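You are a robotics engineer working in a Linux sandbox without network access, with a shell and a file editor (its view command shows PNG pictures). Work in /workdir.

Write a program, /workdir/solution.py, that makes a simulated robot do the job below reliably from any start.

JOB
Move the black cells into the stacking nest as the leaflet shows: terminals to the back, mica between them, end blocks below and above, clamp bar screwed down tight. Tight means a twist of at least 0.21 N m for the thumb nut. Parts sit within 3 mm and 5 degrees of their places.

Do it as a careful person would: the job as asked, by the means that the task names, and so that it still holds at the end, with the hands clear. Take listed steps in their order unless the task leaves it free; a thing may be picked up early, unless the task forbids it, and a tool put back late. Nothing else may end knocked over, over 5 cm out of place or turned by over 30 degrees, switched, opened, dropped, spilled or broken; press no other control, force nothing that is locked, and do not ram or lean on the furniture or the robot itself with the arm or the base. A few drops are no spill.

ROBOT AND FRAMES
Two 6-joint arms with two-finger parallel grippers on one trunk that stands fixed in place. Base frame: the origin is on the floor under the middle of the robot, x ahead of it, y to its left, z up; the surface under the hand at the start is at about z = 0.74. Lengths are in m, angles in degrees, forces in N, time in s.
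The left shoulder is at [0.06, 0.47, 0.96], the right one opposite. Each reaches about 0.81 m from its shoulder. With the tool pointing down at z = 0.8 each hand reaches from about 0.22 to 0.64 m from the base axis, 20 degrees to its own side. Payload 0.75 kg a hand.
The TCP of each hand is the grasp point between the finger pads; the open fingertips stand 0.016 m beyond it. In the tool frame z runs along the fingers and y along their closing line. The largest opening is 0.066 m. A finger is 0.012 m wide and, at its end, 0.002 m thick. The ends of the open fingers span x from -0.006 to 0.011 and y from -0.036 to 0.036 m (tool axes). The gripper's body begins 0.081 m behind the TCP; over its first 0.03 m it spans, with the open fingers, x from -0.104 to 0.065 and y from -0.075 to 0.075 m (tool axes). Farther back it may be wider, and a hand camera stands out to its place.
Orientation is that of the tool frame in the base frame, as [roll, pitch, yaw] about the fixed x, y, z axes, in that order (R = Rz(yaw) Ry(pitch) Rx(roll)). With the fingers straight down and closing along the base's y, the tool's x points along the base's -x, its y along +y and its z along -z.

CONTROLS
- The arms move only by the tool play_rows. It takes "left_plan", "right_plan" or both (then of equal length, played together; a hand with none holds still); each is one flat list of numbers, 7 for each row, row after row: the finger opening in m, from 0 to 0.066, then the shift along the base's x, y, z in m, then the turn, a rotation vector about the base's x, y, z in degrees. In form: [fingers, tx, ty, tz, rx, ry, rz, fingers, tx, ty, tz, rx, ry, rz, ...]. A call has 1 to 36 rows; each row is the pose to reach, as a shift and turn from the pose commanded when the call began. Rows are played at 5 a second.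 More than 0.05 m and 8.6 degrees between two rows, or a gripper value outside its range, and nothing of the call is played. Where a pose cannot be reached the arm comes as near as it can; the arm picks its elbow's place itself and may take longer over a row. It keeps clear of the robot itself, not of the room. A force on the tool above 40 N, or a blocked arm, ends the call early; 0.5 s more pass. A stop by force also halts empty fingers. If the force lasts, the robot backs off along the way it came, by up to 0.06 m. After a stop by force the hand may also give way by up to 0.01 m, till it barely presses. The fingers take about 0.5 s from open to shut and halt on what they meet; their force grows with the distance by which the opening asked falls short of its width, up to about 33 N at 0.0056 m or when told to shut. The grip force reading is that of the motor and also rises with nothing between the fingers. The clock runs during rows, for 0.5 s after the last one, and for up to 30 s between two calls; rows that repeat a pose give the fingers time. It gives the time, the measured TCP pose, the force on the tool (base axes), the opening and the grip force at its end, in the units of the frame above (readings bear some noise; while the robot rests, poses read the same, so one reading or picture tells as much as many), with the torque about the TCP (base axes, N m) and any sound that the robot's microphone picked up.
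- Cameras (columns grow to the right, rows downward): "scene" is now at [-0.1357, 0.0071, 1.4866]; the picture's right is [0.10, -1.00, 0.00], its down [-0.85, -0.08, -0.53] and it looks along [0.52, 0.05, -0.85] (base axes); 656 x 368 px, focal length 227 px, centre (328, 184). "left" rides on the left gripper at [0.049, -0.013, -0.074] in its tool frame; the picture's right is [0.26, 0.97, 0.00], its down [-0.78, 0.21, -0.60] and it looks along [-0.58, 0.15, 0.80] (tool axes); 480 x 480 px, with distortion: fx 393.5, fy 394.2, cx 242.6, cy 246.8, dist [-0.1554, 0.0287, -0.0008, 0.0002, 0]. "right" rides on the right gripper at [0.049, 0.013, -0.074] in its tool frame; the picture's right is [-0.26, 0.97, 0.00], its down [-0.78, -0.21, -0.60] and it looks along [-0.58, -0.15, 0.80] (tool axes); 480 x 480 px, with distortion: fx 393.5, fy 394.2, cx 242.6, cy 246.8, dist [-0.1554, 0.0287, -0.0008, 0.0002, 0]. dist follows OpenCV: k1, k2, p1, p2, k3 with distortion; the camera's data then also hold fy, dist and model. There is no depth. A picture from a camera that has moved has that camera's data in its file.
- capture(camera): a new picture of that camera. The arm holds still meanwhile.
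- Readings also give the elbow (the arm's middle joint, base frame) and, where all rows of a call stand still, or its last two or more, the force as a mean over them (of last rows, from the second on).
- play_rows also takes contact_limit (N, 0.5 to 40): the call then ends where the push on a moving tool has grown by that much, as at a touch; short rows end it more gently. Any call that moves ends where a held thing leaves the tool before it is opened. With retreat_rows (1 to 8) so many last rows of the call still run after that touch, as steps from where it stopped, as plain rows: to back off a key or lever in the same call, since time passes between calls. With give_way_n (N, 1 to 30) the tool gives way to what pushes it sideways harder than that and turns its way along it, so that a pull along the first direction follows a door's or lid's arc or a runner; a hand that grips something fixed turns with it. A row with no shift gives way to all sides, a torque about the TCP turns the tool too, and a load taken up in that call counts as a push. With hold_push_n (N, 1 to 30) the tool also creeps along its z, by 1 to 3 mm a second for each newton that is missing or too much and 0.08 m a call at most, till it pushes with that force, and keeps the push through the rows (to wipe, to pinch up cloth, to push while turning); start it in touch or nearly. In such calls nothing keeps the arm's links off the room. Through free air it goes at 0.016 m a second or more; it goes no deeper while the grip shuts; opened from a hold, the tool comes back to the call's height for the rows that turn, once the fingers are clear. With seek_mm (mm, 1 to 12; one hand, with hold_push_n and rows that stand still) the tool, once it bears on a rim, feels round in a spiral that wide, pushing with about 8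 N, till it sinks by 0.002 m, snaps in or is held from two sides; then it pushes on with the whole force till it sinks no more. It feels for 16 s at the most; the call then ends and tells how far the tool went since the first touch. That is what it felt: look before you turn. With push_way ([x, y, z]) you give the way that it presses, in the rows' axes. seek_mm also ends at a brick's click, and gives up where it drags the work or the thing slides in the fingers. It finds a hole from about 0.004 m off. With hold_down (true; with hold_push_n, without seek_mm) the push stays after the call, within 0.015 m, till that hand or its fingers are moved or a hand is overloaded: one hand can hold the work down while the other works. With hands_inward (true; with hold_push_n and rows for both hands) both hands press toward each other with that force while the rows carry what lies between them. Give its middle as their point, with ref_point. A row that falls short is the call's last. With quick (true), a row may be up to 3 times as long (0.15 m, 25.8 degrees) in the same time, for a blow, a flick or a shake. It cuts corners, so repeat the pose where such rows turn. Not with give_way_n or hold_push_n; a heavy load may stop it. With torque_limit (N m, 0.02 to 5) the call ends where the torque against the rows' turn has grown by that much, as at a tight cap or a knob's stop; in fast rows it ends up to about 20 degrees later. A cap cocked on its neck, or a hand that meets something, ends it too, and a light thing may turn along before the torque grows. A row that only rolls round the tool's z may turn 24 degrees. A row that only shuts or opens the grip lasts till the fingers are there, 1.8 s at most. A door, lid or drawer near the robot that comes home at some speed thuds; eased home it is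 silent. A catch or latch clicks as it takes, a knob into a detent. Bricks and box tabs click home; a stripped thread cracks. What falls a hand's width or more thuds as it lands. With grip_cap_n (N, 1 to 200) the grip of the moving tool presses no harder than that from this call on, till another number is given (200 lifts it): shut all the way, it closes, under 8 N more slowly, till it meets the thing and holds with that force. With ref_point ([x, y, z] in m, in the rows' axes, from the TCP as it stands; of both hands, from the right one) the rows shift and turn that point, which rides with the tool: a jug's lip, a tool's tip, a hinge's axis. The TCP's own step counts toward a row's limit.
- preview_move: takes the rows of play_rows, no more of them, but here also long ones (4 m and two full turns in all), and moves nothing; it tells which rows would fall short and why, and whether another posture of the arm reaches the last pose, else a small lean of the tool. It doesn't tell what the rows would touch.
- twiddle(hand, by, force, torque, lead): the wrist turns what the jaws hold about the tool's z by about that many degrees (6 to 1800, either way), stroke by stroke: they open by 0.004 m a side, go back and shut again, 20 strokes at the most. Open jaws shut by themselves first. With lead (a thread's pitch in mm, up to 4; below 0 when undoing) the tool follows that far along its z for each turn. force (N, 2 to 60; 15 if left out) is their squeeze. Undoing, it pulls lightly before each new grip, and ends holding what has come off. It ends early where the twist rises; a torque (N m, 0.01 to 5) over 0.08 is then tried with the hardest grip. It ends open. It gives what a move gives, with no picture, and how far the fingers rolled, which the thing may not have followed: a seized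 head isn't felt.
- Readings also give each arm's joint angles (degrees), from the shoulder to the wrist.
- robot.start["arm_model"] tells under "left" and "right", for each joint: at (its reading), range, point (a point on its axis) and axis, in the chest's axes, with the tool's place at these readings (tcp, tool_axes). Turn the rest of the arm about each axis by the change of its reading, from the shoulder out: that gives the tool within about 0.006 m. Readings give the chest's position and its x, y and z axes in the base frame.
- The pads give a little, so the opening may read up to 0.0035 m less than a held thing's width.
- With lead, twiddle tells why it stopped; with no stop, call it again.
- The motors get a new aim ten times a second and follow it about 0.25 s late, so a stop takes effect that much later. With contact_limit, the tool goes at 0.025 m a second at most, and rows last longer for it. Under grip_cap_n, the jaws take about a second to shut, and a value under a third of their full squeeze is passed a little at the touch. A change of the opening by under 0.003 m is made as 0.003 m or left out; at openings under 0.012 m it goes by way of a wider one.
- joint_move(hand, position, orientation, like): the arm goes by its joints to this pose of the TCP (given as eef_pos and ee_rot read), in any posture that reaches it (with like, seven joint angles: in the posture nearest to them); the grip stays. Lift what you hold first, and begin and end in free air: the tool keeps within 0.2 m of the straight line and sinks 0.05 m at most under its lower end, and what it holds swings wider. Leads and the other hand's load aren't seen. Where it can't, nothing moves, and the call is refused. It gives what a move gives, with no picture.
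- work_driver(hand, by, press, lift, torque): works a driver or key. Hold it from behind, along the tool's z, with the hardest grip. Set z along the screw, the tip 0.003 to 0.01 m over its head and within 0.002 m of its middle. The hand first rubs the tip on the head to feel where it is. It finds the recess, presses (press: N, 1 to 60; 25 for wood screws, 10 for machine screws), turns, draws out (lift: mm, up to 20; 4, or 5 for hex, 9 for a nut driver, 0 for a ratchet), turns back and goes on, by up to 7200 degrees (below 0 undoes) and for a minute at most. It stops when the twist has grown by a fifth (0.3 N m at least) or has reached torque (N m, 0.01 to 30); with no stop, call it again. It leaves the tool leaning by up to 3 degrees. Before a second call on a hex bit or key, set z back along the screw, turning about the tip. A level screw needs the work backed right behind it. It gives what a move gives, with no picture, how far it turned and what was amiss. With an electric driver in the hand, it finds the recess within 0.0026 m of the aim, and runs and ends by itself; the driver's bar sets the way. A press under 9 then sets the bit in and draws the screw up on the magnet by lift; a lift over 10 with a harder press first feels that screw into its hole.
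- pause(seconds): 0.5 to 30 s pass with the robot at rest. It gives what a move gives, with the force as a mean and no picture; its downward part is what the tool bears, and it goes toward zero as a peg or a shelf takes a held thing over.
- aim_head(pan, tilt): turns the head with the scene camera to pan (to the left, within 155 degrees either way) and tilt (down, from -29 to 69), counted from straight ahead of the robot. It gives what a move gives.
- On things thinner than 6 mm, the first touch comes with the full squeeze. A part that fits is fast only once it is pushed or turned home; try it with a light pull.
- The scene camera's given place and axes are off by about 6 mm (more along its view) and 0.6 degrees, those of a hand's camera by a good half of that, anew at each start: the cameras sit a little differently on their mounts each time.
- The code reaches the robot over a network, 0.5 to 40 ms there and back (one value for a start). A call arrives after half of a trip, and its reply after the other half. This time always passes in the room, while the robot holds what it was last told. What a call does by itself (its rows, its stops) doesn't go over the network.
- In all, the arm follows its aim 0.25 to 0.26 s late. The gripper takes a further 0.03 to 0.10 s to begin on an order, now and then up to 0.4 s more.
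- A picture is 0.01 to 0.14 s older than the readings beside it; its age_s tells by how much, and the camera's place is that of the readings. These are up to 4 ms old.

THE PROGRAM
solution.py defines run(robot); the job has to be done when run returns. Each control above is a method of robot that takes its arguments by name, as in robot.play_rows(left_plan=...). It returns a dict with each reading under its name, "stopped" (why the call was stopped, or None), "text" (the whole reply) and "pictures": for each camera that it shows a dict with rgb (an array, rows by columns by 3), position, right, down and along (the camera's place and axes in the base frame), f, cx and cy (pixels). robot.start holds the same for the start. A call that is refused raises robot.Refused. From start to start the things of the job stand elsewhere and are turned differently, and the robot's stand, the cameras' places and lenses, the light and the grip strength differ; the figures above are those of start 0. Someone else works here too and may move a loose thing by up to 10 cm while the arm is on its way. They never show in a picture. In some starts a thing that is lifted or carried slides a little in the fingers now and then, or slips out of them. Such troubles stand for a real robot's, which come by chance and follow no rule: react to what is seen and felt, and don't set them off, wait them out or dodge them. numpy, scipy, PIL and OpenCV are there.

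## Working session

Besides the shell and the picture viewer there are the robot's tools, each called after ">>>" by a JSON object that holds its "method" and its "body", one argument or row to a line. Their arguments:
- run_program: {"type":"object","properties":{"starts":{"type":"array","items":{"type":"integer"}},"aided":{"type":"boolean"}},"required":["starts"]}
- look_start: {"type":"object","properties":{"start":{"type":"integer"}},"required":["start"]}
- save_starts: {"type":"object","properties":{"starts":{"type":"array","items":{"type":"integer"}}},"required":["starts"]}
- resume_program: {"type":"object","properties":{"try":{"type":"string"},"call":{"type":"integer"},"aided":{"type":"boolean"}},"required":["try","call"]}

Start 0 reads:
t: 0.0
left_eef_pos: [0.3259, 0.1359, 1.0336]
left_ee_rot: [179.3, -0.5, 179.8]
left_contact_force: [-0.7, 0.1, 0.6]
left_torque: [0.0, -0.04, 0.0]
left_opening: 0.0659
left_grip_force: 0.1
left_joint angles: [51.5, 14.0, 0.0, 76.7, 0.0, 90.3, 51.2]
left_elbow: [0.1408, 0.368, 1.2371]
right_eef_pos: [0.26, -0.1247, 1.1051]
right_ee_rot: [-179.3, -0.6, -179.7]
right_contact_force: [0.6, -0.1, 0.4]
right_torque: [-0.02, 0.02, 0.04]
right_opening: 0.0659
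right_grip_force: 0.0
right_joint angles: [59.8, 9.4, 0.0, 69.3, 0.2, 102.2, 59.6]
right_elbow: [0.114, -0.3771, 1.246]
chest position: [-0.0002, 0.0001, 0.96]
chest axes: [[1.0, 0.0, 0.0], [0.0, 1.0, 0.0], [0.0, 0.0, 1.0]]
head pan, tilt: [5.7, 58.3]
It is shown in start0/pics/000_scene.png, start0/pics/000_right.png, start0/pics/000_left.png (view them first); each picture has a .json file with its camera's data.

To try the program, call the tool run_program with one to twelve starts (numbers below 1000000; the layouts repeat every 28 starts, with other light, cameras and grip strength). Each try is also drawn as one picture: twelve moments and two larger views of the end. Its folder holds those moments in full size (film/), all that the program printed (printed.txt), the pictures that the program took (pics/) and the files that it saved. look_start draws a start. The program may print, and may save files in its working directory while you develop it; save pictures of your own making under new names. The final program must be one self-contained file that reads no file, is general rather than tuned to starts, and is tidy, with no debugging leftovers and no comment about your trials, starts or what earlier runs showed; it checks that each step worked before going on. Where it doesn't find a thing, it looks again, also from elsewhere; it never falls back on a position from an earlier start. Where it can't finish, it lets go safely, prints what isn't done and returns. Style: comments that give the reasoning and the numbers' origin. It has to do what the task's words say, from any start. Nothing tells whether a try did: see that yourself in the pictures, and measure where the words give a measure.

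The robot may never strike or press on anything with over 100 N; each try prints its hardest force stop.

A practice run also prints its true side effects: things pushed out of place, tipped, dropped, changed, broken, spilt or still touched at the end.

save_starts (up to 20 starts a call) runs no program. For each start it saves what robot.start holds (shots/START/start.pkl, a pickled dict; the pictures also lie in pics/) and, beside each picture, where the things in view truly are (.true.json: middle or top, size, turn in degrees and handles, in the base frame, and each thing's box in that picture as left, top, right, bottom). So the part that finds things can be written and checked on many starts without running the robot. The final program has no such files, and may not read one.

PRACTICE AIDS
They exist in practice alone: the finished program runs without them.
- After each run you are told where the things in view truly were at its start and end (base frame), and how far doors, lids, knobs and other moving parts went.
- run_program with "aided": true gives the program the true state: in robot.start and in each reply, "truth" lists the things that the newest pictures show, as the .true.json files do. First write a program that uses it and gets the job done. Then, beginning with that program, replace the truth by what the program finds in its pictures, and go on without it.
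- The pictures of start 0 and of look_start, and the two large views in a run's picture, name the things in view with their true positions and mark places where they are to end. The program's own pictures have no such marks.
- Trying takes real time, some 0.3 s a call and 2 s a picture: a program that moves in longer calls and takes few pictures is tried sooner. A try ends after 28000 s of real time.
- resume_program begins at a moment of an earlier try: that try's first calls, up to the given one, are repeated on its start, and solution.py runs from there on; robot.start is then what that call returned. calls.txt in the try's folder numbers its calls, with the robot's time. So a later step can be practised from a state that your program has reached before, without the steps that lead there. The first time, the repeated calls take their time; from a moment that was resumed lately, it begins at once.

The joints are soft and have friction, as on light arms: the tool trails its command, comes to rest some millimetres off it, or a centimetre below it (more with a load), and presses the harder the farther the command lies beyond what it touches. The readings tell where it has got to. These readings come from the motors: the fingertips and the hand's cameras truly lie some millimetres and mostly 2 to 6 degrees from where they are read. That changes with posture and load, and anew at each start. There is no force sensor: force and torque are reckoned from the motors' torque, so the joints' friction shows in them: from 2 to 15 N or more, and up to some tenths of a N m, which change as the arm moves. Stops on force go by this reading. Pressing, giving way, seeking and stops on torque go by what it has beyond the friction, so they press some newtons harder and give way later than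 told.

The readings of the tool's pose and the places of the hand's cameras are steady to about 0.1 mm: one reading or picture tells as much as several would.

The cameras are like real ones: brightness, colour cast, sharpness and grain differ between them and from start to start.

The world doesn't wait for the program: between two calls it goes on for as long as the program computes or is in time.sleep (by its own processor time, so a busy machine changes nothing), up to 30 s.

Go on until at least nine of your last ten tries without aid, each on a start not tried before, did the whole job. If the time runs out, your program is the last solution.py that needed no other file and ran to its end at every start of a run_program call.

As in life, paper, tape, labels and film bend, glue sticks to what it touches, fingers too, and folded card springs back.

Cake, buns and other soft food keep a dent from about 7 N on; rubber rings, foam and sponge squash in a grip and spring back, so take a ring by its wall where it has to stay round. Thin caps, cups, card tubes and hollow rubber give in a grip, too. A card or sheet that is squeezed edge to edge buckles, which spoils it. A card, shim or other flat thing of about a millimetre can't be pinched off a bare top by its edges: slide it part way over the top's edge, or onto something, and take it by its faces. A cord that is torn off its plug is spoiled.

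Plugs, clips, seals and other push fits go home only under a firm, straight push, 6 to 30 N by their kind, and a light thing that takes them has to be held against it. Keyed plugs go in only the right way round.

```bash
cd /workdir; ls -laR . | head -50; cat start0/pics/*.json
```

```text
.:
total 16
drwxr-xr-x  4 agent agent 4096 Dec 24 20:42 .
drwxr-xr-x 22 root  root  4096 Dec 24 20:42 ..
drwxr-xr-x  2 agent agent 4096 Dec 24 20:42 pics
drwxr-xr-x  3 agent agent 4096 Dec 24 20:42 start0

./pics:
total 8
drwxr-xr-x 2 agent agent 4096 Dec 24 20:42 .
drwxr-xr-x 4 agent agent 4096 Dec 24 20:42 ..

./start0:
total 12
drwxr-xr-x 3 agent agent 4096 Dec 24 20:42 .
drwxr-xr-x 4 agent agent 4096 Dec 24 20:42 ..
drwxr-xr-x 2 agent agent 4096 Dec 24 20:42 pics

./start0/pics:
total 972
drwxr-xr-x 2 agent agent   4096 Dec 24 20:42 .
drwxr-xr-x 3 agent agent   4096 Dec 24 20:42 ..
-rw-r--r-- 1 agent agent    277 Jan  1  1970 000_left.json
-rw-r--r-- 1 agent agent 302928 Jan  1  1970 000_left.png
-rw-r--r-- 1 agent agent    278 Jan  1  1970 000_right.json
-rw-r--r-- 1 agent agent 307940 Jan  1  1970 000_right.png
-rw-r--r-- 1 agent agent    198 Jan  1  1970 000_scene.json
-rw-r--r-- 1 agent agent 357620 Jan  1  1970 000_scene.png
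{"position": [0.2782, 0.1222, 1.1084], "right": [-0.2513, 0.9678, 0.0156], "down": [0.7812, 0.1933, 0.5935], "along": [0.5714, 0.1614, -0.8047], "f": 393.5, "cx": 242.6, "cy": 246.8, "fy": 394.2, "dist": [-0.1554, 0.0287, -0.0008, 0.0002, 0], "model": "radial", "age_s": 0.098}{"position": [0.2115, -0.111, 1.1789], "right": [0.2528, 0.9674, -0.0126], "down": [0.7817, -0.1965, 0.592], "along": [0.5702, -0.1595, -0.8059], "f": 393.5, "cx": 242.6, "cy": 246.8, "fy": 394.2, "dist": [-0.1554, 0.0287, -0.0008, 0.0002, 0], "model": "radial", "age_s": 0.092}{"position": [-0.1357, 0.0071, 1.4866], "right": [0.099, -0.9951, 0.0], "down": [-0.8465, -0.0842, -0.5257], "along": [0.5231, 0.0521, -0.8507], "f": 227.1, "cx": 328.0, "cy": 184.0, "age_s": 0.092}
```

View /workdir/start0/pics/000_scene.png

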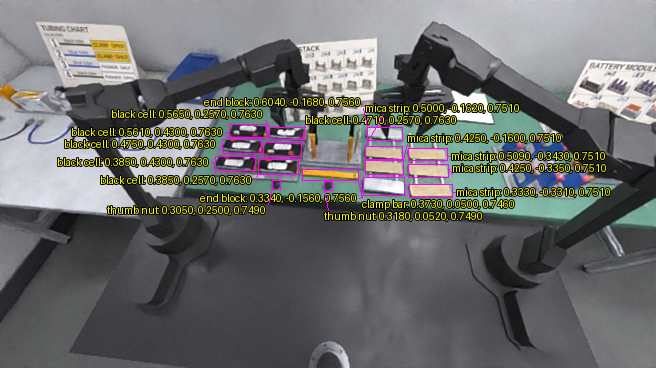

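View /workdir/start0/pics/000_right.png

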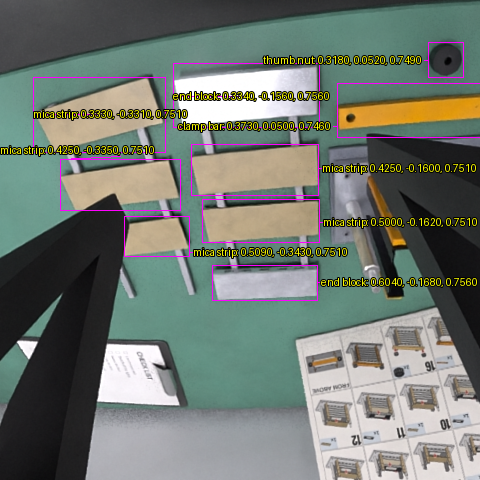

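View /workdir/start0/pics/000_left.png

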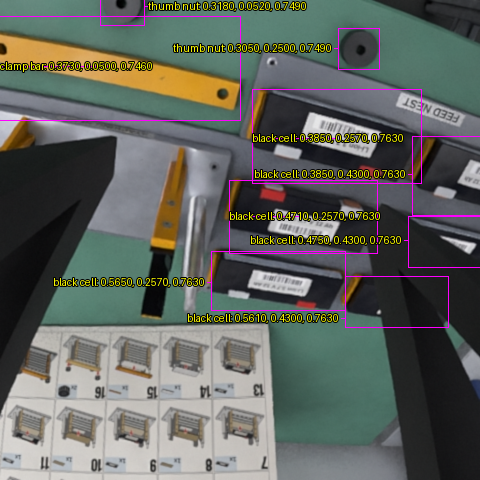

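>>> {"method": "save_starts", "body": {
  "starts": [0,1,2,3,4,5,6,7,8,9,10,11,12,13,14,15,16,17,18,19]
}}

```text
shots/0: start.pkl, pics/000_scene.true.json, pics/000_right.true.json, pics/000_left.true.json
shots/1: start.pkl, pics/000_scene.true.json, pics/000_right.true.json, pics/000_left.true.json
shots/2: start.pkl, pics/000_scene.true.json, pics/000_right.true.json, pics/000_left.true.json
shots/3: start.pkl, pics/000_scene.true.json, pics/000_right.true.json, pics/000_left.true.json
shots/4: start.pkl, pics/000_scene.true.json, pics/000_right.true.json, pics/000_left.true.json
shots/5: start.pkl, pics/000_scene.true.json, pics/000_right.true.json, pics/000_left.true.json
shots/6: start.pkl, pics/000_scene.true.json, pics/000_right.true.json, pics/000_left.true.json
shots/7: start.pkl, pics/000_scene.true.json, pics/000_right.true.json, pics/000_left.true.json
shots/8: start.pkl, pics/000_scene.true.json, pics/000_right.true.json, pics/000_left.true.json
shots/9: start.pkl, pics/000_scene.true.json, pics/000_right.true.json, pics/000_left.true.json
shots/10: start.pkl, pics/000_scene.true.json, pics/000_right.true.json, pics/000_left.true.json
shots/11: start.pkl, pics/000_scene.true.json, pics/000_right.true.json, pics/000_left.true.json
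shots/12: start.pkl, pics/000_scene.true.json, pics/000_right.true.json, pics/000_left.true.json
shots/13: start.pkl, pics/000_scene.true.json, pics/000_right.true.json, pics/000_left.true.json
shots/14: start.pkl, pics/000_scene.true.json, pics/000_right.true.json, pics/000_left.true.json
shots/15: start.pkl, pics/000_scene.true.json, pics/000_right.true.json, pics/000_left.true.json
shots/16: start.pkl, pics/000_scene.true.json, pics/000_right.true.json, pics/000_left.true.json
shots/17: start.pkl, pics/000_scene.true.json, pics/000_right.true.json, pics/000_left.true.json
shots/18: start.pkl, pics/000_scene.true.json, pics/000_right.true.json, pics/000_left.true.json
shots/19: start.pkl, pics/000_scene.true.json, pics/000_right.true.json, pics/000_left.true.json
```

>>> {"method": "look_start", "body": {
  "start": 1
}}

```text
t: 0.0
left_eef_pos: [0.3139, 0.162, 1.0332]
left_ee_rot: [179.2, -0.6, 179.8]
left_contact_force: [-0.1, -0.5, 0.0]
left_torque: [0.0, -0.02, -0.05]
left_opening: 0.0661
left_grip_force: 0.0
left_joint angles: [50.5, 8.5, 0.0, 84.4, 0.0, 88.2, 50.3]
left_elbow: [0.1261, 0.3901, 1.2479]
right_eef_pos: [0.3083, -0.1726, 1.0669]
right_ee_rot: [-179.4, -0.5, -179.7]
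right_contact_force: [0.2, 0.1, 0.4]
right_torque: [0.02, 0.04, -0.03]
right_opening: 0.0661
right_grip_force: 0.1
right_joint angles: [50.2, 6.0, 0.0, 81.2, 0.0, 93.6, 49.8]
right_elbow: [0.118, -0.3999, 1.2519]
chest position: [0.0002, -0.0001, 0.96]
chest axes: [[1.0, 0.0, 0.0], [0.0, 1.0, 0.0], [0.0, 0.0, 1.0]]
head pan, tilt: [12.2, 50.1]
pictures: runs/002_start1/pics/000_scene.png, runs/002_start1/pics/000_right.png, runs/002_start1/pics/000_left.png
```

```bash
cd /workdir; ls -R shots/0 runs; cat shots/0/pics/000_scene.true.json; python3 -c "
import pickle
d=pickle.load(open('shots/0/start.pkl','rb'))
for k,v in d.items():
    if k!='pictures': print(k,':',v)
for k,v in d['pictures'].items():
    print(k,{a:(b if a!='rgb' else b.shape) for a,b in v.items()})
"; nproc; free -g; python3 -V; pip list 2>/dev/null
```

```text
runs:
002_start1

runs/002_start1:
pics

runs/002_start1/pics:
000_left.json
000_left.png
000_right.json
000_right.png
000_scene.json
000_scene.png

shots/0:
pics
start.pkl

shots/0/pics:
000_left.json
000_left.png
000_left.true.json
000_right.json
000_right.png
000_right.true.json
000_scene.json
000_scene.png
000_scene.true.json
{"time_s": 0.0, "things": [{"name": "end block", "centre": [0.334, -0.156, 0.756], "size": [0.148, 0.052, 0.012], "yaw": -92.0, "tilt": 0, "foot_top_z": [0.75, 0.762], "box": [363, 177, 404, 195]}, {"name": "black cell", "centre": [0.385, 0.257, 0.763], "size": [0.148, 0.056, 0.014], "yaw": -90.0, "tilt": 0, "foot_top_z": [0.756, 0.77], "box": [258, 159, 298, 174]}, {"name": "mica strip", "centre": [0.333, -0.331, 0.751], "size": [0.148, 0.052, 0.003], "yaw": -85.0, "tilt": 0, "foot_top_z": [0.75, 0.753], "box": [409, 184, 452, 197]}, {"name": "black cell", "centre": [0.471, 0.257, 0.763], "size": [0.148, 0.056, 0.014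], "yaw": 90.0, "tilt": 0, "foot_top_z": [0.756, 0.77], "box": [263, 142, 301, 156]}, {"name": "mica strip", "centre": [0.425, -0.16, 0.751], "size": [0.148, 0.052, 0.003], "yaw": -91.0, "tilt": 0, "foot_top_z": [0.75, 0.753], "box": [365, 160, 403, 174]}, {"name": "black cell", "centre": [0.565, 0.257, 0.763], "size": [0.148, 0.056, 0.014], "yaw": -90.0, "tilt": 0, "foot_top_z": [0.756, 0.77], "box": [269, 127, 304, 139]}, {"name": "mica strip", "centre": [0.425, -0.335, 0.751], "size": [0.148, 0.052, 0.003], "yaw": -90.0, "tilt": 0, "foot_top_z": [0.75, 0.753], "box": [408, 164, 448, 177]}, {"name": "black cell", "centre": [0.385, 0.43, 0.763], "size": [0.148, 0.056, 0.014], "yaw": -90.0, "tilt": 0, "foot_top_z": [0.756, 0.77], "box": [215, 156, 255, 170]}, {"name": "mica strip", "centre": [0.5, -0.162, 0.751], "size": [0.148, 0.052, 0.003], "yaw": -91.0, "tilt": 0, "foot_top_z": [0.75, 0.753], "box": [365, 146, 402, 159]}, {"name": "black cell", "centre": [0.475, 0.43, 0.763], "size": [0.148, 0.056, 0.014], "yaw": -90.0, "tilt": 0, "foot_top_z": [0.756, 0.77], "box": [222, 139, 261, 153]}, {"name": "mica strip", "centre": [0.509, -0.343, 0.751], "size": [0.148, 0.052, 0.003], "yaw": -88.0, "tilt": 0, "foot_top_z": [0.75, 0.753], "box": [408, 148, 447, 160]}, {"name": "black cell", "centre": [0.561, 0.43, 0.763], "size": [0.148, 0.056, 0.014], "yaw": 90.0, "tilt": 0, "foot_top_z": [0.756, 0.77], "box": [229, 124, 266, 137]}, {"name": "end block", "centre": [0.604, -0.168, 0.756], "size": [0.148, 0.052, 0.012], "yaw": -92.0, "tilt": 0, "foot_top_z": [0.75, 0.762], "box": [367, 127, 402, 140]}, {"name": "clamp bar", "centre": [0.373, 0.05, 0.746], "size": [0.22, 0.024, 0.012], "yaw": -90.0, "tilt": 0, "foot_top_z": [0.74, 0.752], "box": [302, 169, 358, 180]}, {"name": "thumb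 nut", "centre": [0.305, 0.25, 0.749], "size": [0.03, 0.03, 0.018], "yaw": -75.0, "tilt": 0, "foot_top_z": [0.74, 0.758], "box": [272, 180, 280, 189]}, {"name": "thumb nut", "centre": [0.318, 0.052, 0.749], "size": [0.03, 0.03, 0.018], "yaw": -41.0, "tilt": 0, "foot_top_z": [0.74, 0.758], "box": [324, 181, 332, 190]}]}stopped : None
text : t: 0.0
left_eef_pos: [0.3259, 0.1359, 1.0336]
left_ee_rot: [179.3, -0.5, 179.8]
left_contact_force: [-0.7, 0.1, 0.6]
left_torque: [0.0, -0.04, 0.0]
left_opening: 0.0659
left_grip_force: 0.1
left_joint angles: [51.5, 14.0, 0.0, 76.7, 0.0, 90.3, 51.2]
left_elbow: [0.1408, 0.368, 1.2371]
right_eef_pos: [0.26, -0.1247, 1.1051]
right_ee_rot: [-179.3, -0.6, -179.7]
right_contact_force: [0.6, -0.1, 0.4]
right_torque: [-0.02, 0.02, 0.04]
right_opening: 0.0659
right_grip_force: 0.0
right_joint angles: [59.8, 9.4, 0.0, 69.3, 0.2, 102.2, 59.6]
right_elbow: [0.114, -0.3771, 1.246]
chest position: [-0.0002, 0.0001, 0.96]
chest axes: [[1.0, 0.0, 0.0], [0.0, 1.0, 0.0], [0.0, 0.0, 1.0]]
head pan, tilt: [5.7, 58.3]
t : 0.0
left_eef_pos : [0.3259, 0.1359, 1.0336]
left_ee_rot : [179.3, -0.5, 179.8]
left_contact_force : [-0.7, 0.1, 0.6]
left_torque : [0.0, -0.04, 0.0]
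left_opening : 0.0659
left_grip_force : 0.1
left_joint angles : [51.5, 14.0, 0.0, 76.7, 0.0, 90.3, 51.2]
left_elbow : [0.1408, 0.368, 1.2371]
right_eef_pos : [0.26, -0.1247, 1.1051]
right_ee_rot : [-179.3, -0.6, -179.7]
right_contact_force : [0.6, -0.1, 0.4]
right_torque : [-0.02, 0.02, 0.04]
right_opening : 0.0659
right_grip_force : 0.0
right_joint angles : [59.8, 9.4, 0.0, 69.3, 0.2, 102.2, 59.6]
right_elbow : [0.114, -0.3771, 1.246]
chest position : [-0.0002, 0.0001, 0.96]
chest axes : [[1.0, 0.0, 0.0], [0.0, 1.0, 0.0], [0.0, 0.0, 1.0]]
head pan, tilt : [5.7, 58.3]
arm_model : {'left': {'at': [51.49, 13.97, 0.01, 76.69, -0.02, 90.26, 51.24], 'range': [[-175.0, 175.0], [-104.0, 70.0], [0.0, 0.0], [2.0, 178.0], [-175.0, 175.0], [-105.0, 126.0], [-175.0, 175.0]], 'point': [[0.06, 0.47, -0.048], [0.06, 0.47, 0.0], [0.06, 0.47, 0.0], [0.1411, 0.3681, 0.2768], [0.2656, 0.2116, 0.2744], [0.3279, 0.1334, 0.2733], [0.3268, 0.1347, 0.1686]], 'axis': [[0.0, 0.0, -1.0], [0.7825, 0.6227, 0.0], [0.0, 0.0, 0.0], [0.7825, 0.6227, 0.0], [-0.6226, 0.7824, 0.0115], [0.7825, 0.6226, 0.0004], [0.0097, -0.0128, 0.9999]], 'slides': [False, False, False, False, False, False, False], 'tcp': [0.326, 0.1359, 0.0736], 'tool_axes': [[-1.0, 0.0034, 0.0089], [0.0036, 0.9999, 0.0127], [-0.0089, 0.0128, -0.9999]]}, 'right': {'at': [59.83, 9.43, 0.0, 69.3, 0.2, 102.18, 59.57], 'range': [[-175.0, 175.0], [-104.0, 70.0], [0.0, 0.0], [2.0, 178.0], [-175.0, 175.0], [-105.0, 126.0], [-175.0, 175.0]], 'point': [[0.06, -0.47, -0.0481], [0.06, -0.47, 0.0], [0.06, -0.47, 0.0], [0.1142, -0.3767, 0.2862], [0.2128, -0.2072, 0.3253], [0.2621, -0.1224, 0.3448], [0.261, -0.1236, 0.2401]], 'axis': [[0.0, 0.0, 1.0], [-0.8645, 0.5026, 0.0], [0.0, 0.0, 0.0], [-0.8645, 0.5026, 0.0], [0.4929, 0.8478, 0.1954], [-0.8648, 0.502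, 0.0034], [-0.0109, -0.012, -0.9999]], 'slides': [False, False, False, False, False, False, False], 'tcp': [0.26, -0.1248, 0.1451], 'tool_axes': [[-0.9999, -0.0044, 0.0102], [-0.0045, 0.9999, -0.012], [-0.0101, -0.012, -0.9999]]}}
scene {'position': array([-0.1357,  0.0071,  1.4866]), 'right': array([ 0.099 , -0.9951,  0.    ]), 'down': array([-0.8465, -0.0842, -0.5257]), 'along': array([ 0.5231,  0.0521, -0.8507]), 'f': 227.1, 'cx': 328.0, 'cy': 184.0, 'age_s': 0.092, 'rgb': (368, 656, 3)}
right {'position': array([ 0.2115, -0.111 ,  1.1789]), 'right': array([ 0.2528,  0.9674, -0.0126]), 'down': array([ 0.7817, -0.1965,  0.592 ]), 'along': array([ 0.5702, -0.1595, -0.8059]), 'f': 393.5, 'cx': 242.6, 'cy': 246.8, 'fy': 394.2, 'dist': array([-0.1554,  0.0287, -0.0008,  0.0002,  0.    ]), 'model': 'radial', 'age_s': 0.092, 'rgb': (480, 480, 3)}
left {'position': array([0.2782, 0.1222, 1.1084]), 'right': array([-0.2513,  0.9678,  0.0156]), 'down': array([0.7812, 0.1933, 0.5935]), 'along': array([ 0.5714,  0.1614, -0.8047]), 'f': 393.5, 'cx': 242.6, 'cy': 246.8, 'fy': 394.2, 'dist': array([-0.1554,  0.0287, -0.0008,  0.0002,  0.    ]), 'model': 'radial', 'age_s': 0.098, 'rgb': (480, 480, 3)}
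2
               total        used        free      shared  buff/cache   available
Mem:               3           0           3           0           0           3
Swap:              0           0           0
Python 3.13.15
```

View /workdir/runs/002_start1/pics/000_scene.png

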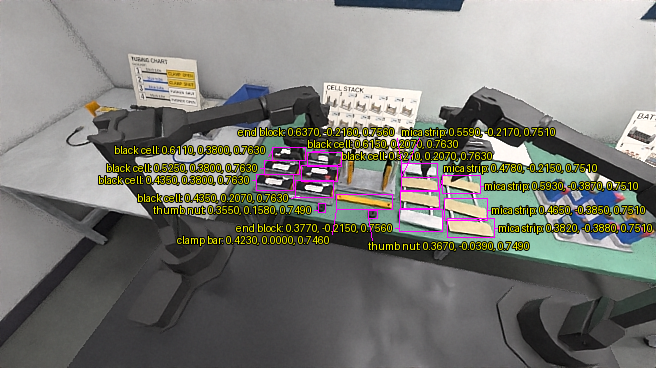

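>>> {"method": "save_starts", "body": {
  "starts": [20,21,22,23,24,25,26,27]
}}

```text
shots/20: start.pkl, pics/000_scene.true.json, pics/000_right.true.json, pics/000_left.true.json
shots/21: start.pkl, pics/000_scene.true.json, pics/000_right.true.json, pics/000_left.true.json
shots/22: start.pkl, pics/000_scene.true.json, pics/000_right.true.json, pics/000_left.true.json
shots/23: start.pkl, pics/000_scene.true.json, pics/000_right.true.json, pics/000_left.true.json
shots/24: start.pkl, pics/000_scene.true.json, pics/000_right.true.json, pics/000_left.true.json
shots/25: start.pkl, pics/000_scene.true.json, pics/000_right.true.json, pics/000_left.true.json
shots/26: start.pkl, pics/000_scene.true.json, pics/000_right.true.json, pics/000_left.true.json
shots/27: start.pkl, pics/000_scene.true.json, pics/000_right.true.json, pics/000_left.true.json
```

```bash
cd /workdir; mkdir -p tmp; python3 -c "
import numpy, scipy, cv2, PIL
print(numpy.__version__, scipy.__version__, cv2.__version__, PIL.__version__)
import json,glob,pickle
for s in range(28):
    th={}
    for c in ['scene','left','right']:
        for t in json.load(open(f'shots/{s}/pics/000_{c}.true.json'))['things']:
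            th[(t['name'],tuple(t['centre']))]=t
    d=pickle.load(open(f'shots/{s}/start.pkl','rb'))
    print('==',s,d['left_eef_pos'],d['right_eef_pos'],d['head pan, tilt'], d['chest position'])
    for n in sorted(set(k[0] for k in th)):
        print('  ',n,[ (t['centre'][0],t['centre'][1],t['yaw']) for k,t in sorted(th.items()) if k[0]==n], set((tuple(t['size']),t['centre'][2]) for k,t in th.items() if k[0]==n))
"
```

```text
2.3.5 1.16.1 4.12.0 12.3.0
== 0 [0.3259, 0.1359, 1.0336] [0.26, -0.1247, 1.1051] [5.7, 58.3] [-0.0002, 0.0001, 0.96]
   black cell [(0.385, 0.257, -90.0), (0.385, 0.43, -90.0), (0.471, 0.257, 90.0), (0.475, 0.43, -90.0), (0.561, 0.43, 90.0), (0.565, 0.257, -90.0)] {((0.148, 0.056, 0.014), 0.763)}
   clamp bar [(0.373, 0.05, -90.0)] {((0.22, 0.024, 0.012), 0.746)}
   end block [(0.334, -0.156, -92.0), (0.604, -0.168, -92.0)] {((0.148, 0.052, 0.012), 0.756)}
   mica strip [(0.333, -0.331, -85.0), (0.425, -0.335, -90.0), (0.425, -0.16, -91.0), (0.5, -0.162, -91.0), (0.509, -0.343, -88.0)] {((0.148, 0.052, 0.003), 0.751)}
   thumb nut [(0.305, 0.25, -75.0), (0.318, 0.052, -41.0)] {((0.03, 0.03, 0.018), 0.749)}
== 1 [0.3139, 0.162, 1.0332] [0.3083, -0.1726, 1.0669] [12.2, 50.1] [0.0002, -0.0001, 0.96]
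   black cell [(0.435, 0.207, -90.0), (0.435, 0.38, -90.0), (0.521, 0.207, 90.0), (0.525, 0.38, -90.0), (0.611, 0.38, 90.0), (0.615, 0.207, -90.0)] {((0.148, 0.056, 0.014), 0.763)}
   clamp bar [(0.423, 0.0, -90.0)] {((0.22, 0.024, 0.012), 0.746)}
   end block [(0.377, -0.215, -94.0), (0.637, -0.216, -90.0)] {((0.148, 0.052, 0.012), 0.756)}
   mica strip [(0.382, -0.388, -87.0), (0.465, -0.385, -98.0), (0.478, -0.215, -92.0), (0.559, -0.217, -88.0), (0.593, -0.387, -98.0)] {((0.148, 0.052, 0.003), 0.751)}
   thumb nut [(0.355, 0.158, 130.0), (0.367, -0.039, 15.0)] {((0.03, 0.03, 0.018), 0.749)}
== 2 [0.3109, 0.1686, 1.0584] [0.2703, -0.0992, 1.0562] [6.2, 47.6] [0.0, -0.0001, 0.96]
   black cell [(0.385, 0.257, -90.0), (0.385, 0.43, -90.0), (0.471, 0.257, 90.0), (0.475, 0.43, -90.0), (0.561, 0.43, 90.0), (0.565, 0.257, -90.0)] {((0.148, 0.056, 0.014), 0.763)}
   clamp bar [(0.373, 0.05, -90.0)] {((0.22, 0.024, 0.012), 0.746)}
   end block [(0.34, -0.16, -90.0), (0.596, -0.16, -78.0)] {((0.148, 0.052, 0.012), 0.756)}
   mica strip [(0.314, -0.33, -90.0), (0.42, -0.166, -88.0), (0.433, -0.366, -89.0), (0.51, -0.16, -90.0), (0.548, -0.334, -96.0)] {((0.148, 0.052, 0.003), 0.751), ((0.148, 0.052, 0.003), 0.75)}
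   thumb nut [(0.304, 0.24, 51.0), (0.326, 0.084, -87.0)] {((0.03, 0.03, 0.018), 0.749)}
== 3 [0.2637, 0.1182, 1.0831] [0.2782, -0.0747, 1.064] [-0.4, 51.8] [-0.0002, -0.0, 0.9601]
   black cell [(0.385, 0.257, -90.0), (0.385, 0.43, -90.0), (0.471, 0.257, 90.0), (0.475, 0.43, -90.0), (0.561, 0.43, 90.0), (0.565, 0.257, -90.0)] {((0.148, 0.056, 0.014), 0.763)}
   clamp bar [(0.373, 0.05, -90.0)] {((0.22, 0.024, 0.012), 0.746)}
   end block [(0.318, -0.156, -89.0), (0.67, -0.147, -89.0)] {((0.148, 0.052, 0.012), 0.756), ((0.148, 0.052, 0.012), 0.746)}
   mica strip [(0.322, -0.334, -99.0), (0.415, -0.334, -93.0), (0.416, -0.162, -95.0), (0.512, -0.339, -92.0), (0.549, -0.163, -88.0)] {((0.148, 0.052, 0.003), 0.751)}
   thumb nut [(0.296, 0.029, -49.0), (0.581, 0.103, -37.0)] {((0.03, 0.03, 0.018), 0.749)}
== 4 [0.2701, 0.1029, 1.096] [0.2664, -0.1121, 1.0627] [1.1, 57.7] [-0.0001, 0.0, 0.9598]
   black cell [(0.385, 0.257, -90.0), (0.385, 0.43, -90.0), (0.471, 0.257, 90.0), (0.475, 0.43, -90.0), (0.561, 0.43, 90.0), (0.565, 0.257, -90.0)] {((0.148, 0.056, 0.014), 0.763)}
   clamp bar [(0.373, 0.05, -90.0)] {((0.22, 0.024, 0.012), 0.746)}
   end block [(0.329, -0.169, -88.0), (0.615, -0.165, -110.0)] {((0.148, 0.052, 0.012), 0.756)}
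   mica strip [(0.34, -0.335, -89.0), (0.41, -0.163, -90.0), (0.415, -0.332, -88.0), (0.519, -0.167, -88.0), (0.523, -0.335, -95.0)] {((0.148, 0.052, 0.003), 0.751)}
   thumb nut [(0.296, 0.368, -179.0), (0.308, -0.018, -18.0)] {((0.03, 0.03, 0.018), 0.749)}
== 5 [0.3248, 0.1378, 1.0335] [0.2673, -0.1095, 1.1028] [9.6, 62.8] [-0.0001, 0.0001, 0.96]
   black cell [(0.385, 0.257, -90.0), (0.385, 0.43, -90.0), (0.471, 0.257, 90.0), (0.475, 0.43, -90.0), (0.561, 0.43, 90.0), (0.565, 0.257, -90.0)] {((0.148, 0.056, 0.014), 0.763)}
   clamp bar [(0.368, 0.045, -89.0)] {((0.22, 0.024, 0.012), 0.746)}
   end block [(0.312, -0.164, -92.0), (0.605, -0.135, -113.0)] {((0.148, 0.052, 0.012), 0.756)}
   mica strip [(0.345, -0.337, -90.0), (0.416, -0.167, -91.0), (0.422, -0.341, -91.0), (0.504, -0.168, -91.0), (0.51, -0.335, -89.0)] {((0.148, 0.052, 0.003), 0.751)}
   thumb nut [(0.305, 0.143, 92.0), (0.312, 0.09, -56.0)] {((0.03, 0.03, 0.018), 0.749)}
== 6 [0.3075, 0.1746, 1.0777] [0.2754, -0.0856, 1.0824] [16.8, 53.0] [0.0001, 0.0001, 0.9601]
   black cell [(0.382, 0.479, -88.0), (0.385, 0.307, -90.0), (0.471, 0.307, 90.0), (0.475, 0.48, -90.0), (0.561, 0.48, 90.0), (0.565, 0.307, -90.0)] {((0.148, 0.056, 0.014), 0.763)}
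   clamp bar [(0.373, 0.1, -90.0)] {((0.22, 0.024, 0.012), 0.746)}
   end block [(0.329, -0.114, -85.0), (0.595, -0.11, -90.0)] {((0.148, 0.052, 0.012), 0.756)}
   mica strip [(0.324, -0.315, -90.0), (0.412, -0.286, -88.0), (0.413, -0.112, -89.0), (0.51, -0.11, -90.0), (0.521, -0.282, -95.0)] {((0.148, 0.052, 0.003), 0.751), ((0.148, 0.052, 0.003), 0.75)}
   thumb nut [(0.32, 0.17, 164.0)] {((0.03, 0.03, 0.018), 0.749)}
== 7 [0.3096, 0.1719, 1.1118] [0.3407, -0.0897, 1.0326] [9.7, 54.1] [0.0, -0.0002, 0.9601]
   black cell [(0.335, 0.307, -90.0), (0.335, 0.48, -90.0), (0.421, 0.307, 90.0), (0.425, 0.48, -90.0), (0.511, 0.48, 90.0), (0.513, 0.308, -89.0)] {((0.148, 0.056, 0.014), 0.763)}
   clamp bar [(0.323, 0.1, -90.0)] {((0.22, 0.024, 0.012), 0.746)}
   end block [(0.292, -0.117, -92.0), (0.58, -0.082, -89.0)] {((0.148, 0.052, 0.012), 0.756), ((0.148, 0.052, 0.012), 0.755)}
   mica strip [(0.276, -0.286, -99.0), (0.373, -0.289, -95.0), (0.382, -0.108, -85.0), (0.47, -0.278, -86.0), (0.483, -0.108, -88.0)] {((0.148, 0.052, 0.003), 0.751)}
   thumb nut [(0.274, 0.119, 105.0), (0.275, 0.015, -96.0)] {((0.03, 0.03, 0.018), 0.749)}
== 8 [0.3622, 0.2085, 1.0337] [0.2643, -0.1156, 1.0969] [4.5, 48.1] [0.0, -0.0001, 0.9601]
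   black cell [(0.385, 0.257, -90.0), (0.385, 0.43, -90.0), (0.471, 0.257, 90.0), (0.475, 0.43, -90.0), (0.561, 0.43, 90.0), (0.565, 0.257, -90.0)] {((0.148, 0.056, 0.014), 0.763)}
   clamp bar [(0.373, 0.05, -90.0)] {((0.22, 0.024, 0.012), 0.746)}
   end block [(0.346, -0.159, -87.0), (0.651, -0.161, -92.0)] {((0.148, 0.052, 0.012), 0.756), ((0.148, 0.052, 0.012), 0.751)}
   mica strip [(0.338, -0.337, -90.0), (0.421, -0.166, -89.0), (0.424, -0.33, -91.0), (0.501, -0.329, -93.0), (0.519, -0.163, -85.0)] {((0.148, 0.052, 0.003), 0.751)}
   thumb nut [(0.305, 0.136, -105.0), (0.317, 0.026, -77.0)] {((0.03, 0.03, 0.018), 0.749)}
== 9 [0.3056, 0.2859, 1.137] [0.3511, -0.0341, 1.0318] [15.2, 61.7] [-0.0001, 0.0001, 0.9601]
   black cell [(0.385, 0.357, -90.0), (0.385, 0.53, -90.0), (0.471, 0.357, 90.0), (0.475, 0.53, -90.0), (0.561, 0.53, 90.0), (0.565, 0.357, -90.0)] {((0.148, 0.056, 0.014), 0.763)}
   clamp bar [(0.373, 0.15, -90.0)] {((0.22, 0.024, 0.012), 0.746)}
   end block [(0.324, -0.058, -101.0), (0.591, -0.061, -100.0)] {((0.148, 0.052, 0.012), 0.756)}
   mica strip [(0.331, -0.235, -88.0), (0.425, -0.235, -90.0), (0.425, -0.06, -91.0), (0.51, -0.232, -85.0), (0.51, -0.06, -90.0)] {((0.148, 0.052, 0.003), 0.751)}
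   thumb nut [(0.305, 0.176, -166.0), (0.306, 0.414, -138.0)] {((0.03, 0.03, 0.018), 0.749)}
== 10 [0.3962, 0.4697, 1.1079] [0.3155, -0.2746, 1.1131] [-23.3, 42.2] [0.0001, 0.0, 0.9601]
   black cell [(0.385, 0.057, -90.0), (0.385, 0.23, -90.0), (0.471, 0.057, 90.0), (0.475, 0.23, -90.0), (0.561, 0.23, 90.0), (0.565, 0.057, -90.0)] {((0.148, 0.056, 0.014), 0.763)}
   clamp bar [(0.359, -0.152, -96.0)] {((0.22, 0.024, 0.012), 0.746)}
   end block [(0.352, -0.354, -89.0), (0.609, -0.358, -93.0)] {((0.148, 0.052, 0.012), 0.756)}
   mica strip [(0.346, -0.534, -82.0), (0.429, -0.355, -87.0), (0.431, -0.529, -90.0), (0.51, -0.535, -89.0), (0.51, -0.36, -90.0)] {((0.148, 0.052, 0.003), 0.751)}
   thumb nut [(0.306, -0.004, 154.0), (0.608, -0.23, 2.0)] {((0.03, 0.03, 0.018), 0.749)}
== 11 [0.3463, 0.2966, 1.0814] [0.3489, -0.0501, 1.032] [-2.3, 58.3] [-0.0002, 0.0, 0.9599]
   black cell [(0.335, 0.307, -90.0), (0.335, 0.48, -90.0), (0.421, 0.307, 90.0), (0.425, 0.48, -90.0), (0.511, 0.308, -91.0), (0.511, 0.48, 90.0)] {((0.148, 0.056, 0.014), 0.763)}
   clamp bar [(0.278, 0.106, -77.0)] {((0.22, 0.024, 0.012), 0.746)}
   end block [(0.293, -0.112, -99.0), (0.538, -0.115, -87.0)] {((0.148, 0.052, 0.012), 0.756)}
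   mica strip [(0.302, -0.283, -90.0), (0.375, -0.118, -92.0), (0.383, -0.284, -87.0), (0.46, -0.285, -89.0), (0.46, -0.11, -90.0)] {((0.148, 0.052, 0.003), 0.751)}
   thumb nut [(0.262, 0.273, -74.0), (0.539, 0.036, 159.0)] {((0.03, 0.03, 0.018), 0.749)}
== 12 [0.272, 0.2267, 1.1593] [0.2811, -0.0632, 1.0581] [20.1, 58.2] [-0.0001, -0.0001, 0.9601]
   black cell [(0.385, 0.357, -90.0), (0.385, 0.53, -90.0), (0.471, 0.357, 90.0), (0.475, 0.53, -90.0), (0.561, 0.53, 90.0), (0.565, 0.357, -90.0)] {((0.148, 0.056, 0.014), 0.763)}
   clamp bar [(0.335, 0.142, -91.0)] {((0.22, 0.024, 0.012), 0.746)}
   end block [(0.34, -0.06, -90.0), (0.632, -0.091, -90.0)] {((0.148, 0.052, 0.012), 0.756), ((0.148, 0.052, 0.012), 0.754)}
   mica strip [(0.334, -0.235, -89.0), (0.418, -0.243, -90.0), (0.425, -0.06, -91.0), (0.502, -0.228, -91.0), (0.549, -0.06, -95.0)] {((0.148, 0.052, 0.003), 0.751)}
   thumb nut [(0.589, 0.171, 5.0), (0.599, 0.113, 3.0)] {((0.03, 0.03, 0.018), 0.749)}
== 13 [0.366, 0.2003, 1.0336] [0.3382, -0.0987, 1.0327] [14.8, 50.1] [0.0001, 0.0002, 0.96]
   black cell [(0.335, 0.307, -90.0), (0.335, 0.48, -90.0), (0.421, 0.307, 90.0), (0.425, 0.48, -90.0), (0.511, 0.48, 90.0), (0.515, 0.307, -90.0)] {((0.148, 0.056, 0.014), 0.763)}
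   clamp bar [(0.323, 0.1, -90.0)] {((0.22, 0.024, 0.012), 0.746)}
   end block [(0.294, -0.105, -90.0), (0.595, -0.108, -85.0)] {((0.148, 0.052, 0.012), 0.756), ((0.148, 0.052, 0.012), 0.752)}
   mica strip [(0.297, -0.287, -96.0), (0.375, -0.285, -90.0), (0.376, -0.102, -91.0), (0.467, -0.317, -91.0), (0.481, -0.106, -91.0)] {((0.148, 0.052, 0.003), 0.751), ((0.148, 0.052, 0.003), 0.75)}
   thumb nut [(0.261, 0.139, -12.0), (0.27, 0.042, -98.0)] {((0.03, 0.03, 0.018), 0.749)}
== 14 [0.3187, 0.1532, 1.0561] [0.3282, -0.1291, 1.0333] [-5.4, 53.7] [0.0, 0.0001, 0.9599]
   black cell [(0.435, 0.207, -90.0), (0.435, 0.38, -90.0), (0.521, 0.207, 90.0), (0.525, 0.38, -90.0), (0.611, 0.38, 90.0), (0.615, 0.207, -90.0)] {((0.148, 0.056, 0.014), 0.763)}
   clamp bar [(0.408, 0.005, -90.0)] {((0.22, 0.024, 0.012), 0.746)}
   end block [(0.403, -0.211, -88.0), (0.654, -0.239, -93.0)] {((0.148, 0.052, 0.012), 0.756)}
   mica strip [(0.379, -0.39, -88.0), (0.475, -0.385, -90.0), (0.487, -0.217, -93.0), (0.56, -0.21, -90.0), (0.573, -0.382, -91.0)] {((0.148, 0.052, 0.003), 0.751)}
   thumb nut [(0.351, -0.004, 89.0), (0.353, 0.155, -20.0)] {((0.03, 0.03, 0.018), 0.749)}
== 15 [0.3643, 0.2044, 1.0333] [0.3337, -0.1131, 1.0326] [2.5, 59.3] [-0.0, -0.0, 0.9601]
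   black cell [(0.385, 0.257, -90.0), (0.385, 0.43, -90.0), (0.471, 0.257, 90.0), (0.475, 0.43, -90.0), (0.561, 0.43, 90.0), (0.565, 0.257, -90.0)] {((0.148, 0.056, 0.014), 0.763)}
   clamp bar [(0.372, 0.042, -84.0)] {((0.22, 0.024, 0.012), 0.746)}
   end block [(0.323, -0.166, -92.0), (0.666, -0.151, -79.0)] {((0.148, 0.052, 0.012), 0.756), ((0.148, 0.052, 0.012), 0.746)}
   mica strip [(0.328, -0.339, -90.0), (0.425, -0.335, -90.0), (0.426, -0.163, -86.0), (0.51, -0.16, -90.0), (0.532, -0.366, -90.0)] {((0.148, 0.052, 0.003), 0.751), ((0.148, 0.052, 0.003), 0.75)}
   thumb nut [(0.302, -0.009, 176.0), (0.59, 0.022, -107.0)] {((0.03, 0.03, 0.018), 0.749)}
== 16 [0.3114, 0.1671, 1.0846] [0.2761, -0.0836, 1.0752] [17.6, 64.0] [0.0001, 0.0001, 0.96]
   black cell [(0.335, 0.307, -90.0), (0.335, 0.48, -90.0), (0.421, 0.307, 90.0), (0.425, 0.48, -90.0), (0.511, 0.48, 90.0), (0.515, 0.307, -90.0)] {((0.148, 0.056, 0.014), 0.763)}
   clamp bar [(0.33, 0.092, -90.0)] {((0.22, 0.024, 0.012), 0.746)}
   end block [(0.29, -0.11, -90.0), (0.544, -0.092, -86.0)] {((0.148, 0.052, 0.012), 0.756)}
   mica strip [(0.269, -0.285, -88.0), (0.375, -0.11, -91.0), (0.38, -0.29, -94.0), (0.46, -0.11, -90.0), (0.48, -0.279, -91.0)] {((0.148, 0.052, 0.003), 0.751)}
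   thumb nut [(0.272, 0.151, 33.0), (0.28, 0.069, -123.0)] {((0.03, 0.03, 0.018), 0.749)}
== 17 [0.2753, 0.0868, 1.0709] [0.324, -0.1387, 1.0339] [-5.3, 48.1] [-0.0001, 0.0, 0.9601]
   black cell [(0.435, 0.207, -90.0), (0.435, 0.38, -90.0), (0.521, 0.207, 90.0), (0.525, 0.38, -90.0), (0.611, 0.38, 90.0), (0.615, 0.207, -90.0)] {((0.148, 0.056, 0.014), 0.763)}
   clamp bar [(0.4, -0.006, -86.0)] {((0.22, 0.024, 0.012), 0.746)}
   end block [(0.376, -0.217, -80.0), (0.637, -0.208, -93.0)] {((0.148, 0.052, 0.012), 0.756)}
   mica strip [(0.39, -0.385, -89.0), (0.476, -0.389, -90.0), (0.478, -0.211, -85.0), (0.56, -0.21, -90.0), (0.567, -0.379, -88.0)] {((0.148, 0.052, 0.003), 0.751)}
   thumb nut [(0.355, 0.178, 72.0), (0.64, -0.076, 153.0)] {((0.03, 0.03, 0.018), 0.749)}
== 18 [0.3298, 0.1265, 1.0336] [0.3263, -0.1323, 1.0337] [15.4, 63.1] [0.0, 0.0, 0.96]
   black cell [(0.385, 0.257, -90.0), (0.385, 0.43, -90.0), (0.471, 0.257, 90.0), (0.475, 0.43, -90.0), (0.561, 0.43, 90.0), (0.565, 0.257, -90.0)] {((0.148, 0.056, 0.014), 0.763)}
   clamp bar [(0.378, 0.048, -89.0)] {((0.22, 0.024, 0.012), 0.746)}
   end block [(0.353, -0.154, -90.0), (0.624, -0.156, -72.0)] {((0.148, 0.052, 0.012), 0.756)}
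   mica strip [(0.355, -0.334, -88.0), (0.425, -0.335, -90.0), (0.425, -0.16, -91.0), (0.505, -0.34, -86.0), (0.51, -0.16, -90.0)] {((0.148, 0.052, 0.003), 0.751)}
   thumb nut [(0.314, 0.139, -161.0), (0.327, -0.004, -1.0)] {((0.03, 0.03, 0.018), 0.749)}
== 19 [0.363, 0.2062, 1.0334] [0.3482, -0.0556, 1.0322] [8.6, 59.1] [-0.0001, -0.0, 0.9601]
   black cell [(0.335, 0.307, -90.0), (0.335, 0.48, -90.0), (0.421, 0.307, 90.0), (0.425, 0.48, -90.0), (0.511, 0.48, 90.0), (0.515, 0.307, -90.0)] {((0.148, 0.056, 0.014), 0.763)}
   clamp bar [(0.323, 0.1, -90.0)] {((0.22, 0.024, 0.012), 0.746)}
   end block [(0.298, -0.109, -83.0), (0.557, -0.14, -94.0)] {((0.148, 0.052, 0.012), 0.756)}
   mica strip [(0.261, -0.318, -91.0), (0.365, -0.286, -92.0), (0.375, -0.11, -91.0), (0.46, -0.11, -90.0), (0.469, -0.288, -85.0)] {((0.148, 0.052, 0.003), 0.751), ((0.148, 0.052, 0.003), 0.75)}
   thumb nut [(0.27, 0.055, 33.0), (0.559, 0.137, 38.0)] {((0.03, 0.03, 0.018), 0.749)}
== 20 [0.3484, 0.2301, 1.0646] [0.3339, -0.1114, 1.0328] [3.9, 51.3] [0.0, -0.0, 0.9603]
   black cell [(0.335, 0.307, -90.0), (0.335, 0.48, -90.0), (0.421, 0.307, 90.0), (0.425, 0.48, -90.0), (0.511, 0.48, 90.0), (0.515, 0.307, -90.0)] {((0.148, 0.056, 0.014), 0.763)}
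   clamp bar [(0.316, 0.103, -95.0)] {((0.22, 0.024, 0.012), 0.746)}
   end block [(0.284, -0.11, -97.0), (0.576, -0.099, -67.0)] {((0.148, 0.052, 0.012), 0.756)}
   mica strip [(0.278, -0.279, -89.0), (0.367, -0.283, -83.0), (0.37, -0.11, -88.0), (0.475, -0.11, -92.0), (0.488, -0.283, -82.0)] {((0.148, 0.052, 0.003), 0.751)}
   thumb nut [(0.261, 0.098, -8.0), (0.572, 0.134, 39.0)] {((0.03, 0.03, 0.018), 0.749)}
== 21 [0.3188, 0.1528, 1.0335] [0.3354, -0.1095, 1.0332] [7.4, 45.7] [0.0001, -0.0002, 0.96]
   black cell [(0.385, 0.257, -90.0), (0.385, 0.43, -90.0), (0.471, 0.257, 90.0), (0.475, 0.43, -90.0), (0.561, 0.43, 90.0), (0.565, 0.257, -90.0)] {((0.148, 0.056, 0.014), 0.763)}
   clamp bar [(0.375, 0.057, -90.0)] {((0.22, 0.024, 0.012), 0.746)}
   end block [(0.349, -0.158, -93.0), (0.601, -0.187, -90.0)] {((0.148, 0.052, 0.012), 0.756)}
   mica strip [(0.324, -0.338, -88.0), (0.403, -0.336, -84.0), (0.425, -0.16, -91.0), (0.511, -0.163, -94.0), (0.519, -0.339, -87.0)] {((0.148, 0.052, 0.003), 0.751)}
   thumb nut [(0.306, 0.02, 94.0), (0.319, -0.045, -89.0)] {((0.03, 0.03, 0.018), 0.749)}
== 22 [0.3641, 0.2048, 1.0337] [0.2802, -0.0681, 1.0795] [13.4, 59.1] [0.0001, -0.0001, 0.96]
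   black cell [(0.385, 0.257, -90.0), (0.385, 0.43, -90.0), (0.471, 0.257, 90.0), (0.475, 0.43, -90.0), (0.561, 0.43, 90.0), (0.565, 0.257, -90.0)] {((0.148, 0.056, 0.014), 0.763)}
   clamp bar [(0.373, 0.05, -90.0)] {((0.22, 0.024, 0.012), 0.746)}
   end block [(0.336, -0.153, -97.0), (0.636, -0.17, -118.0)] {((0.148, 0.052, 0.012), 0.756), ((0.148, 0.052, 0.012), 0.753)}
   mica strip [(0.334, -0.365, -92.0), (0.416, -0.332, -87.0), (0.416, -0.158, -89.0), (0.505, -0.335, -95.0), (0.509, -0.161, -94.0)] {((0.148, 0.052, 0.003), 0.751), ((0.148, 0.052, 0.003), 0.75)}
   thumb nut [(0.302, 0.128, -64.0), (0.575, -0.048, 131.0)] {((0.03, 0.03, 0.018), 0.749)}
== 23 [0.288, 0.0035, 1.0318] [0.3703, -0.3129, 1.0648] [-22.0, 63.3] [0.0, -0.0, 0.9602]
   black cell [(0.335, 0.107, -90.0), (0.335, 0.28, -90.0), (0.421, 0.107, 90.0), (0.423, 0.281, -88.0), (0.511, 0.28, 90.0), (0.515, 0.107, -90.0)] {((0.148, 0.056, 0.014), 0.763)}
   clamp bar [(0.283, -0.108, -93.0)] {((0.22, 0.024, 0.012), 0.746)}
   end block [(0.285, -0.31, -90.0), (0.574, -0.299, -71.0)] {((0.148, 0.052, 0.012), 0.756)}
   mica strip [(0.273, -0.517, -86.0), (0.367, -0.306, -85.0), (0.374, -0.487, -81.0), (0.46, -0.485, -89.0), (0.465, -0.313, -87.0)] {((0.148, 0.052, 0.003), 0.751), ((0.148, 0.052, 0.003), 0.75)}
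   thumb nut [(0.54, -0.086, -107.0), (0.584, -0.165, 51.0)] {((0.03, 0.03, 0.018), 0.749)}
== 24 [0.3268, 0.1345, 1.0329] [0.3053, -0.178, 1.066] [-14.3, 53.8] [-0.0, 0.0, 0.96]
   black cell [(0.435, 0.207, -90.0), (0.435, 0.38, -90.0), (0.521, 0.207, 90.0), (0.525, 0.38, -90.0), (0.611, 0.38, 90.0), (0.615, 0.207, -90.0)] {((0.148, 0.056, 0.014), 0.763)}
   clamp bar [(0.423, 0.0, -90.0)] {((0.22, 0.024, 0.012), 0.746)}
   end block [(0.363, -0.142, -92.0), (0.654, -0.207, -91.0)] {((0.148, 0.052, 0.012), 0.756), ((0.148, 0.052, 0.012), 0.754)}
   mica strip [(0.386, -0.325, -90.0), (0.472, -0.382, -90.0), (0.472, -0.212, -91.0), (0.552, -0.382, -87.0), (0.579, -0.216, -92.0)] {((0.148, 0.052, 0.003), 0.751)}
   thumb nut [(0.352, 0.12, -173.0), (0.359, 0.029, -36.0)] {((0.03, 0.03, 0.018), 0.749)}
== 25 [0.2881, 0.014, 1.0731] [0.3366, -0.3513, 1.094] [2.2, 54.4] [-0.0001, 0.0, 0.9601]
   black cell [(0.335, 0.107, -90.0), (0.335, 0.28, -90.0), (0.421, 0.107, 90.0), (0.425, 0.28, -90.0), (0.511, 0.28, 90.0), (0.515, 0.107, -90.0)] {((0.148, 0.056, 0.014), 0.763)}
   clamp bar [(0.319, -0.095, -88.0)] {((0.22, 0.024, 0.012), 0.746)}
   end block [(0.307, -0.292, -90.0), (0.642, -0.275, -120.0)] {((0.148, 0.052, 0.012), 0.756), ((0.148, 0.052, 0.012), 0.746)}
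   mica strip [(0.294, -0.486, -91.0), (0.385, -0.488, -92.0), (0.39, -0.316, -90.0), (0.47, -0.488, -95.0), (0.491, -0.31, -81.0)] {((0.148, 0.052, 0.003), 0.751)}
   thumb nut [(0.26, -0.104, 45.0), (0.265, -0.169, -135.0)] {((0.03, 0.03, 0.018), 0.749)}
== 26 [0.304, 0.1818, 1.1078] [0.3347, -0.1091, 1.0327] [3.3, 52.7] [-0.0, -0.0001, 0.9599]
   black cell [(0.435, 0.307, -90.0), (0.435, 0.48, -90.0), (0.521, 0.307, 90.0), (0.525, 0.48, -90.0), (0.611, 0.48, 90.0), (0.615, 0.307, -90.0)] {((0.148, 0.056, 0.014), 0.763)}
   clamp bar [(0.416, 0.09, -87.0)] {((0.22, 0.024, 0.012), 0.746)}
   end block [(0.4, -0.118, -76.0), (0.643, -0.105, -94.0)] {((0.148, 0.052, 0.012), 0.756)}
   mica strip [(0.362, -0.289, -87.0), (0.475, -0.285, -90.0), (0.475, -0.11, -91.0), (0.561, -0.105, -94.0), (0.568, -0.283, -80.0)] {((0.148, 0.052, 0.003), 0.751)}
   thumb nut [(0.355, 0.176, -144.0), (0.649, 0.123, -93.0)] {((0.03, 0.03, 0.018), 0.749)}
== 27 [0.3386, 0.3297, 1.075] [0.2887, -0.006, 1.0559] [15.3, 45.3] [0.0001, -0.0, 0.9601]
   black cell [(0.385, 0.357, -90.0), (0.385, 0.53, -90.0), (0.471, 0.357, 90.0), (0.475, 0.53, -90.0), (0.561, 0.53, 90.0), (0.565, 0.357, -90.0)] {((0.148, 0.056, 0.014), 0.763)}
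   clamp bar [(0.37, 0.149, -85.0)] {((0.22, 0.024, 0.012), 0.746)}
   end block [(0.329, -0.036, -79.0), (0.61, -0.059, -101.0)] {((0.148, 0.052, 0.012), 0.756)}
   mica strip [(0.348, -0.229, -93.0), (0.417, -0.052, -91.0), (0.425, -0.235, -89.0), (0.523, -0.059, -88.0), (0.627, -0.231, -91.0)] {((0.148, 0.052, 0.003), 0.751)}
   thumb nut [(0.296, 0.359, 1.0), (0.311, 0.115, 57.0)] {((0.03, 0.03, 0.018), 0.749)}
```

```bash
cd /workdir; python3 -c "
import pickle,cv2,numpy as np
def m(ss,name):
    ims=[]
    for s in ss:
        d=pickle.load(open(f'shots/{s}/start.pkl','rb'))
        im=d['pictures']['scene']['rgb'][:,:,::-1].copy()
        cv2.putText(im,str(s),(5,20),0,0.7,(0,0,255),2)
        ims.append(im)
    cv2.imwrite(name,np.vstack([np.hstack(ims[i:i+3]) for i in range(0,len(ims),3)]))
m(range(0,12),'tmp/m1.png')
m(range(12,24),'tmp/m2.png')
d=pickle.load(open('shots/0/start.pkl','rb'))
im=d['pictures']['scene']['rgb'][20:220,190:480,::-1]
cv2.imwrite('tmp/z.png',cv2.resize(im,None,fx=5,fy=5,interpolation=cv2.INTER_CUBIC))
"
```

```text
(no output)
```

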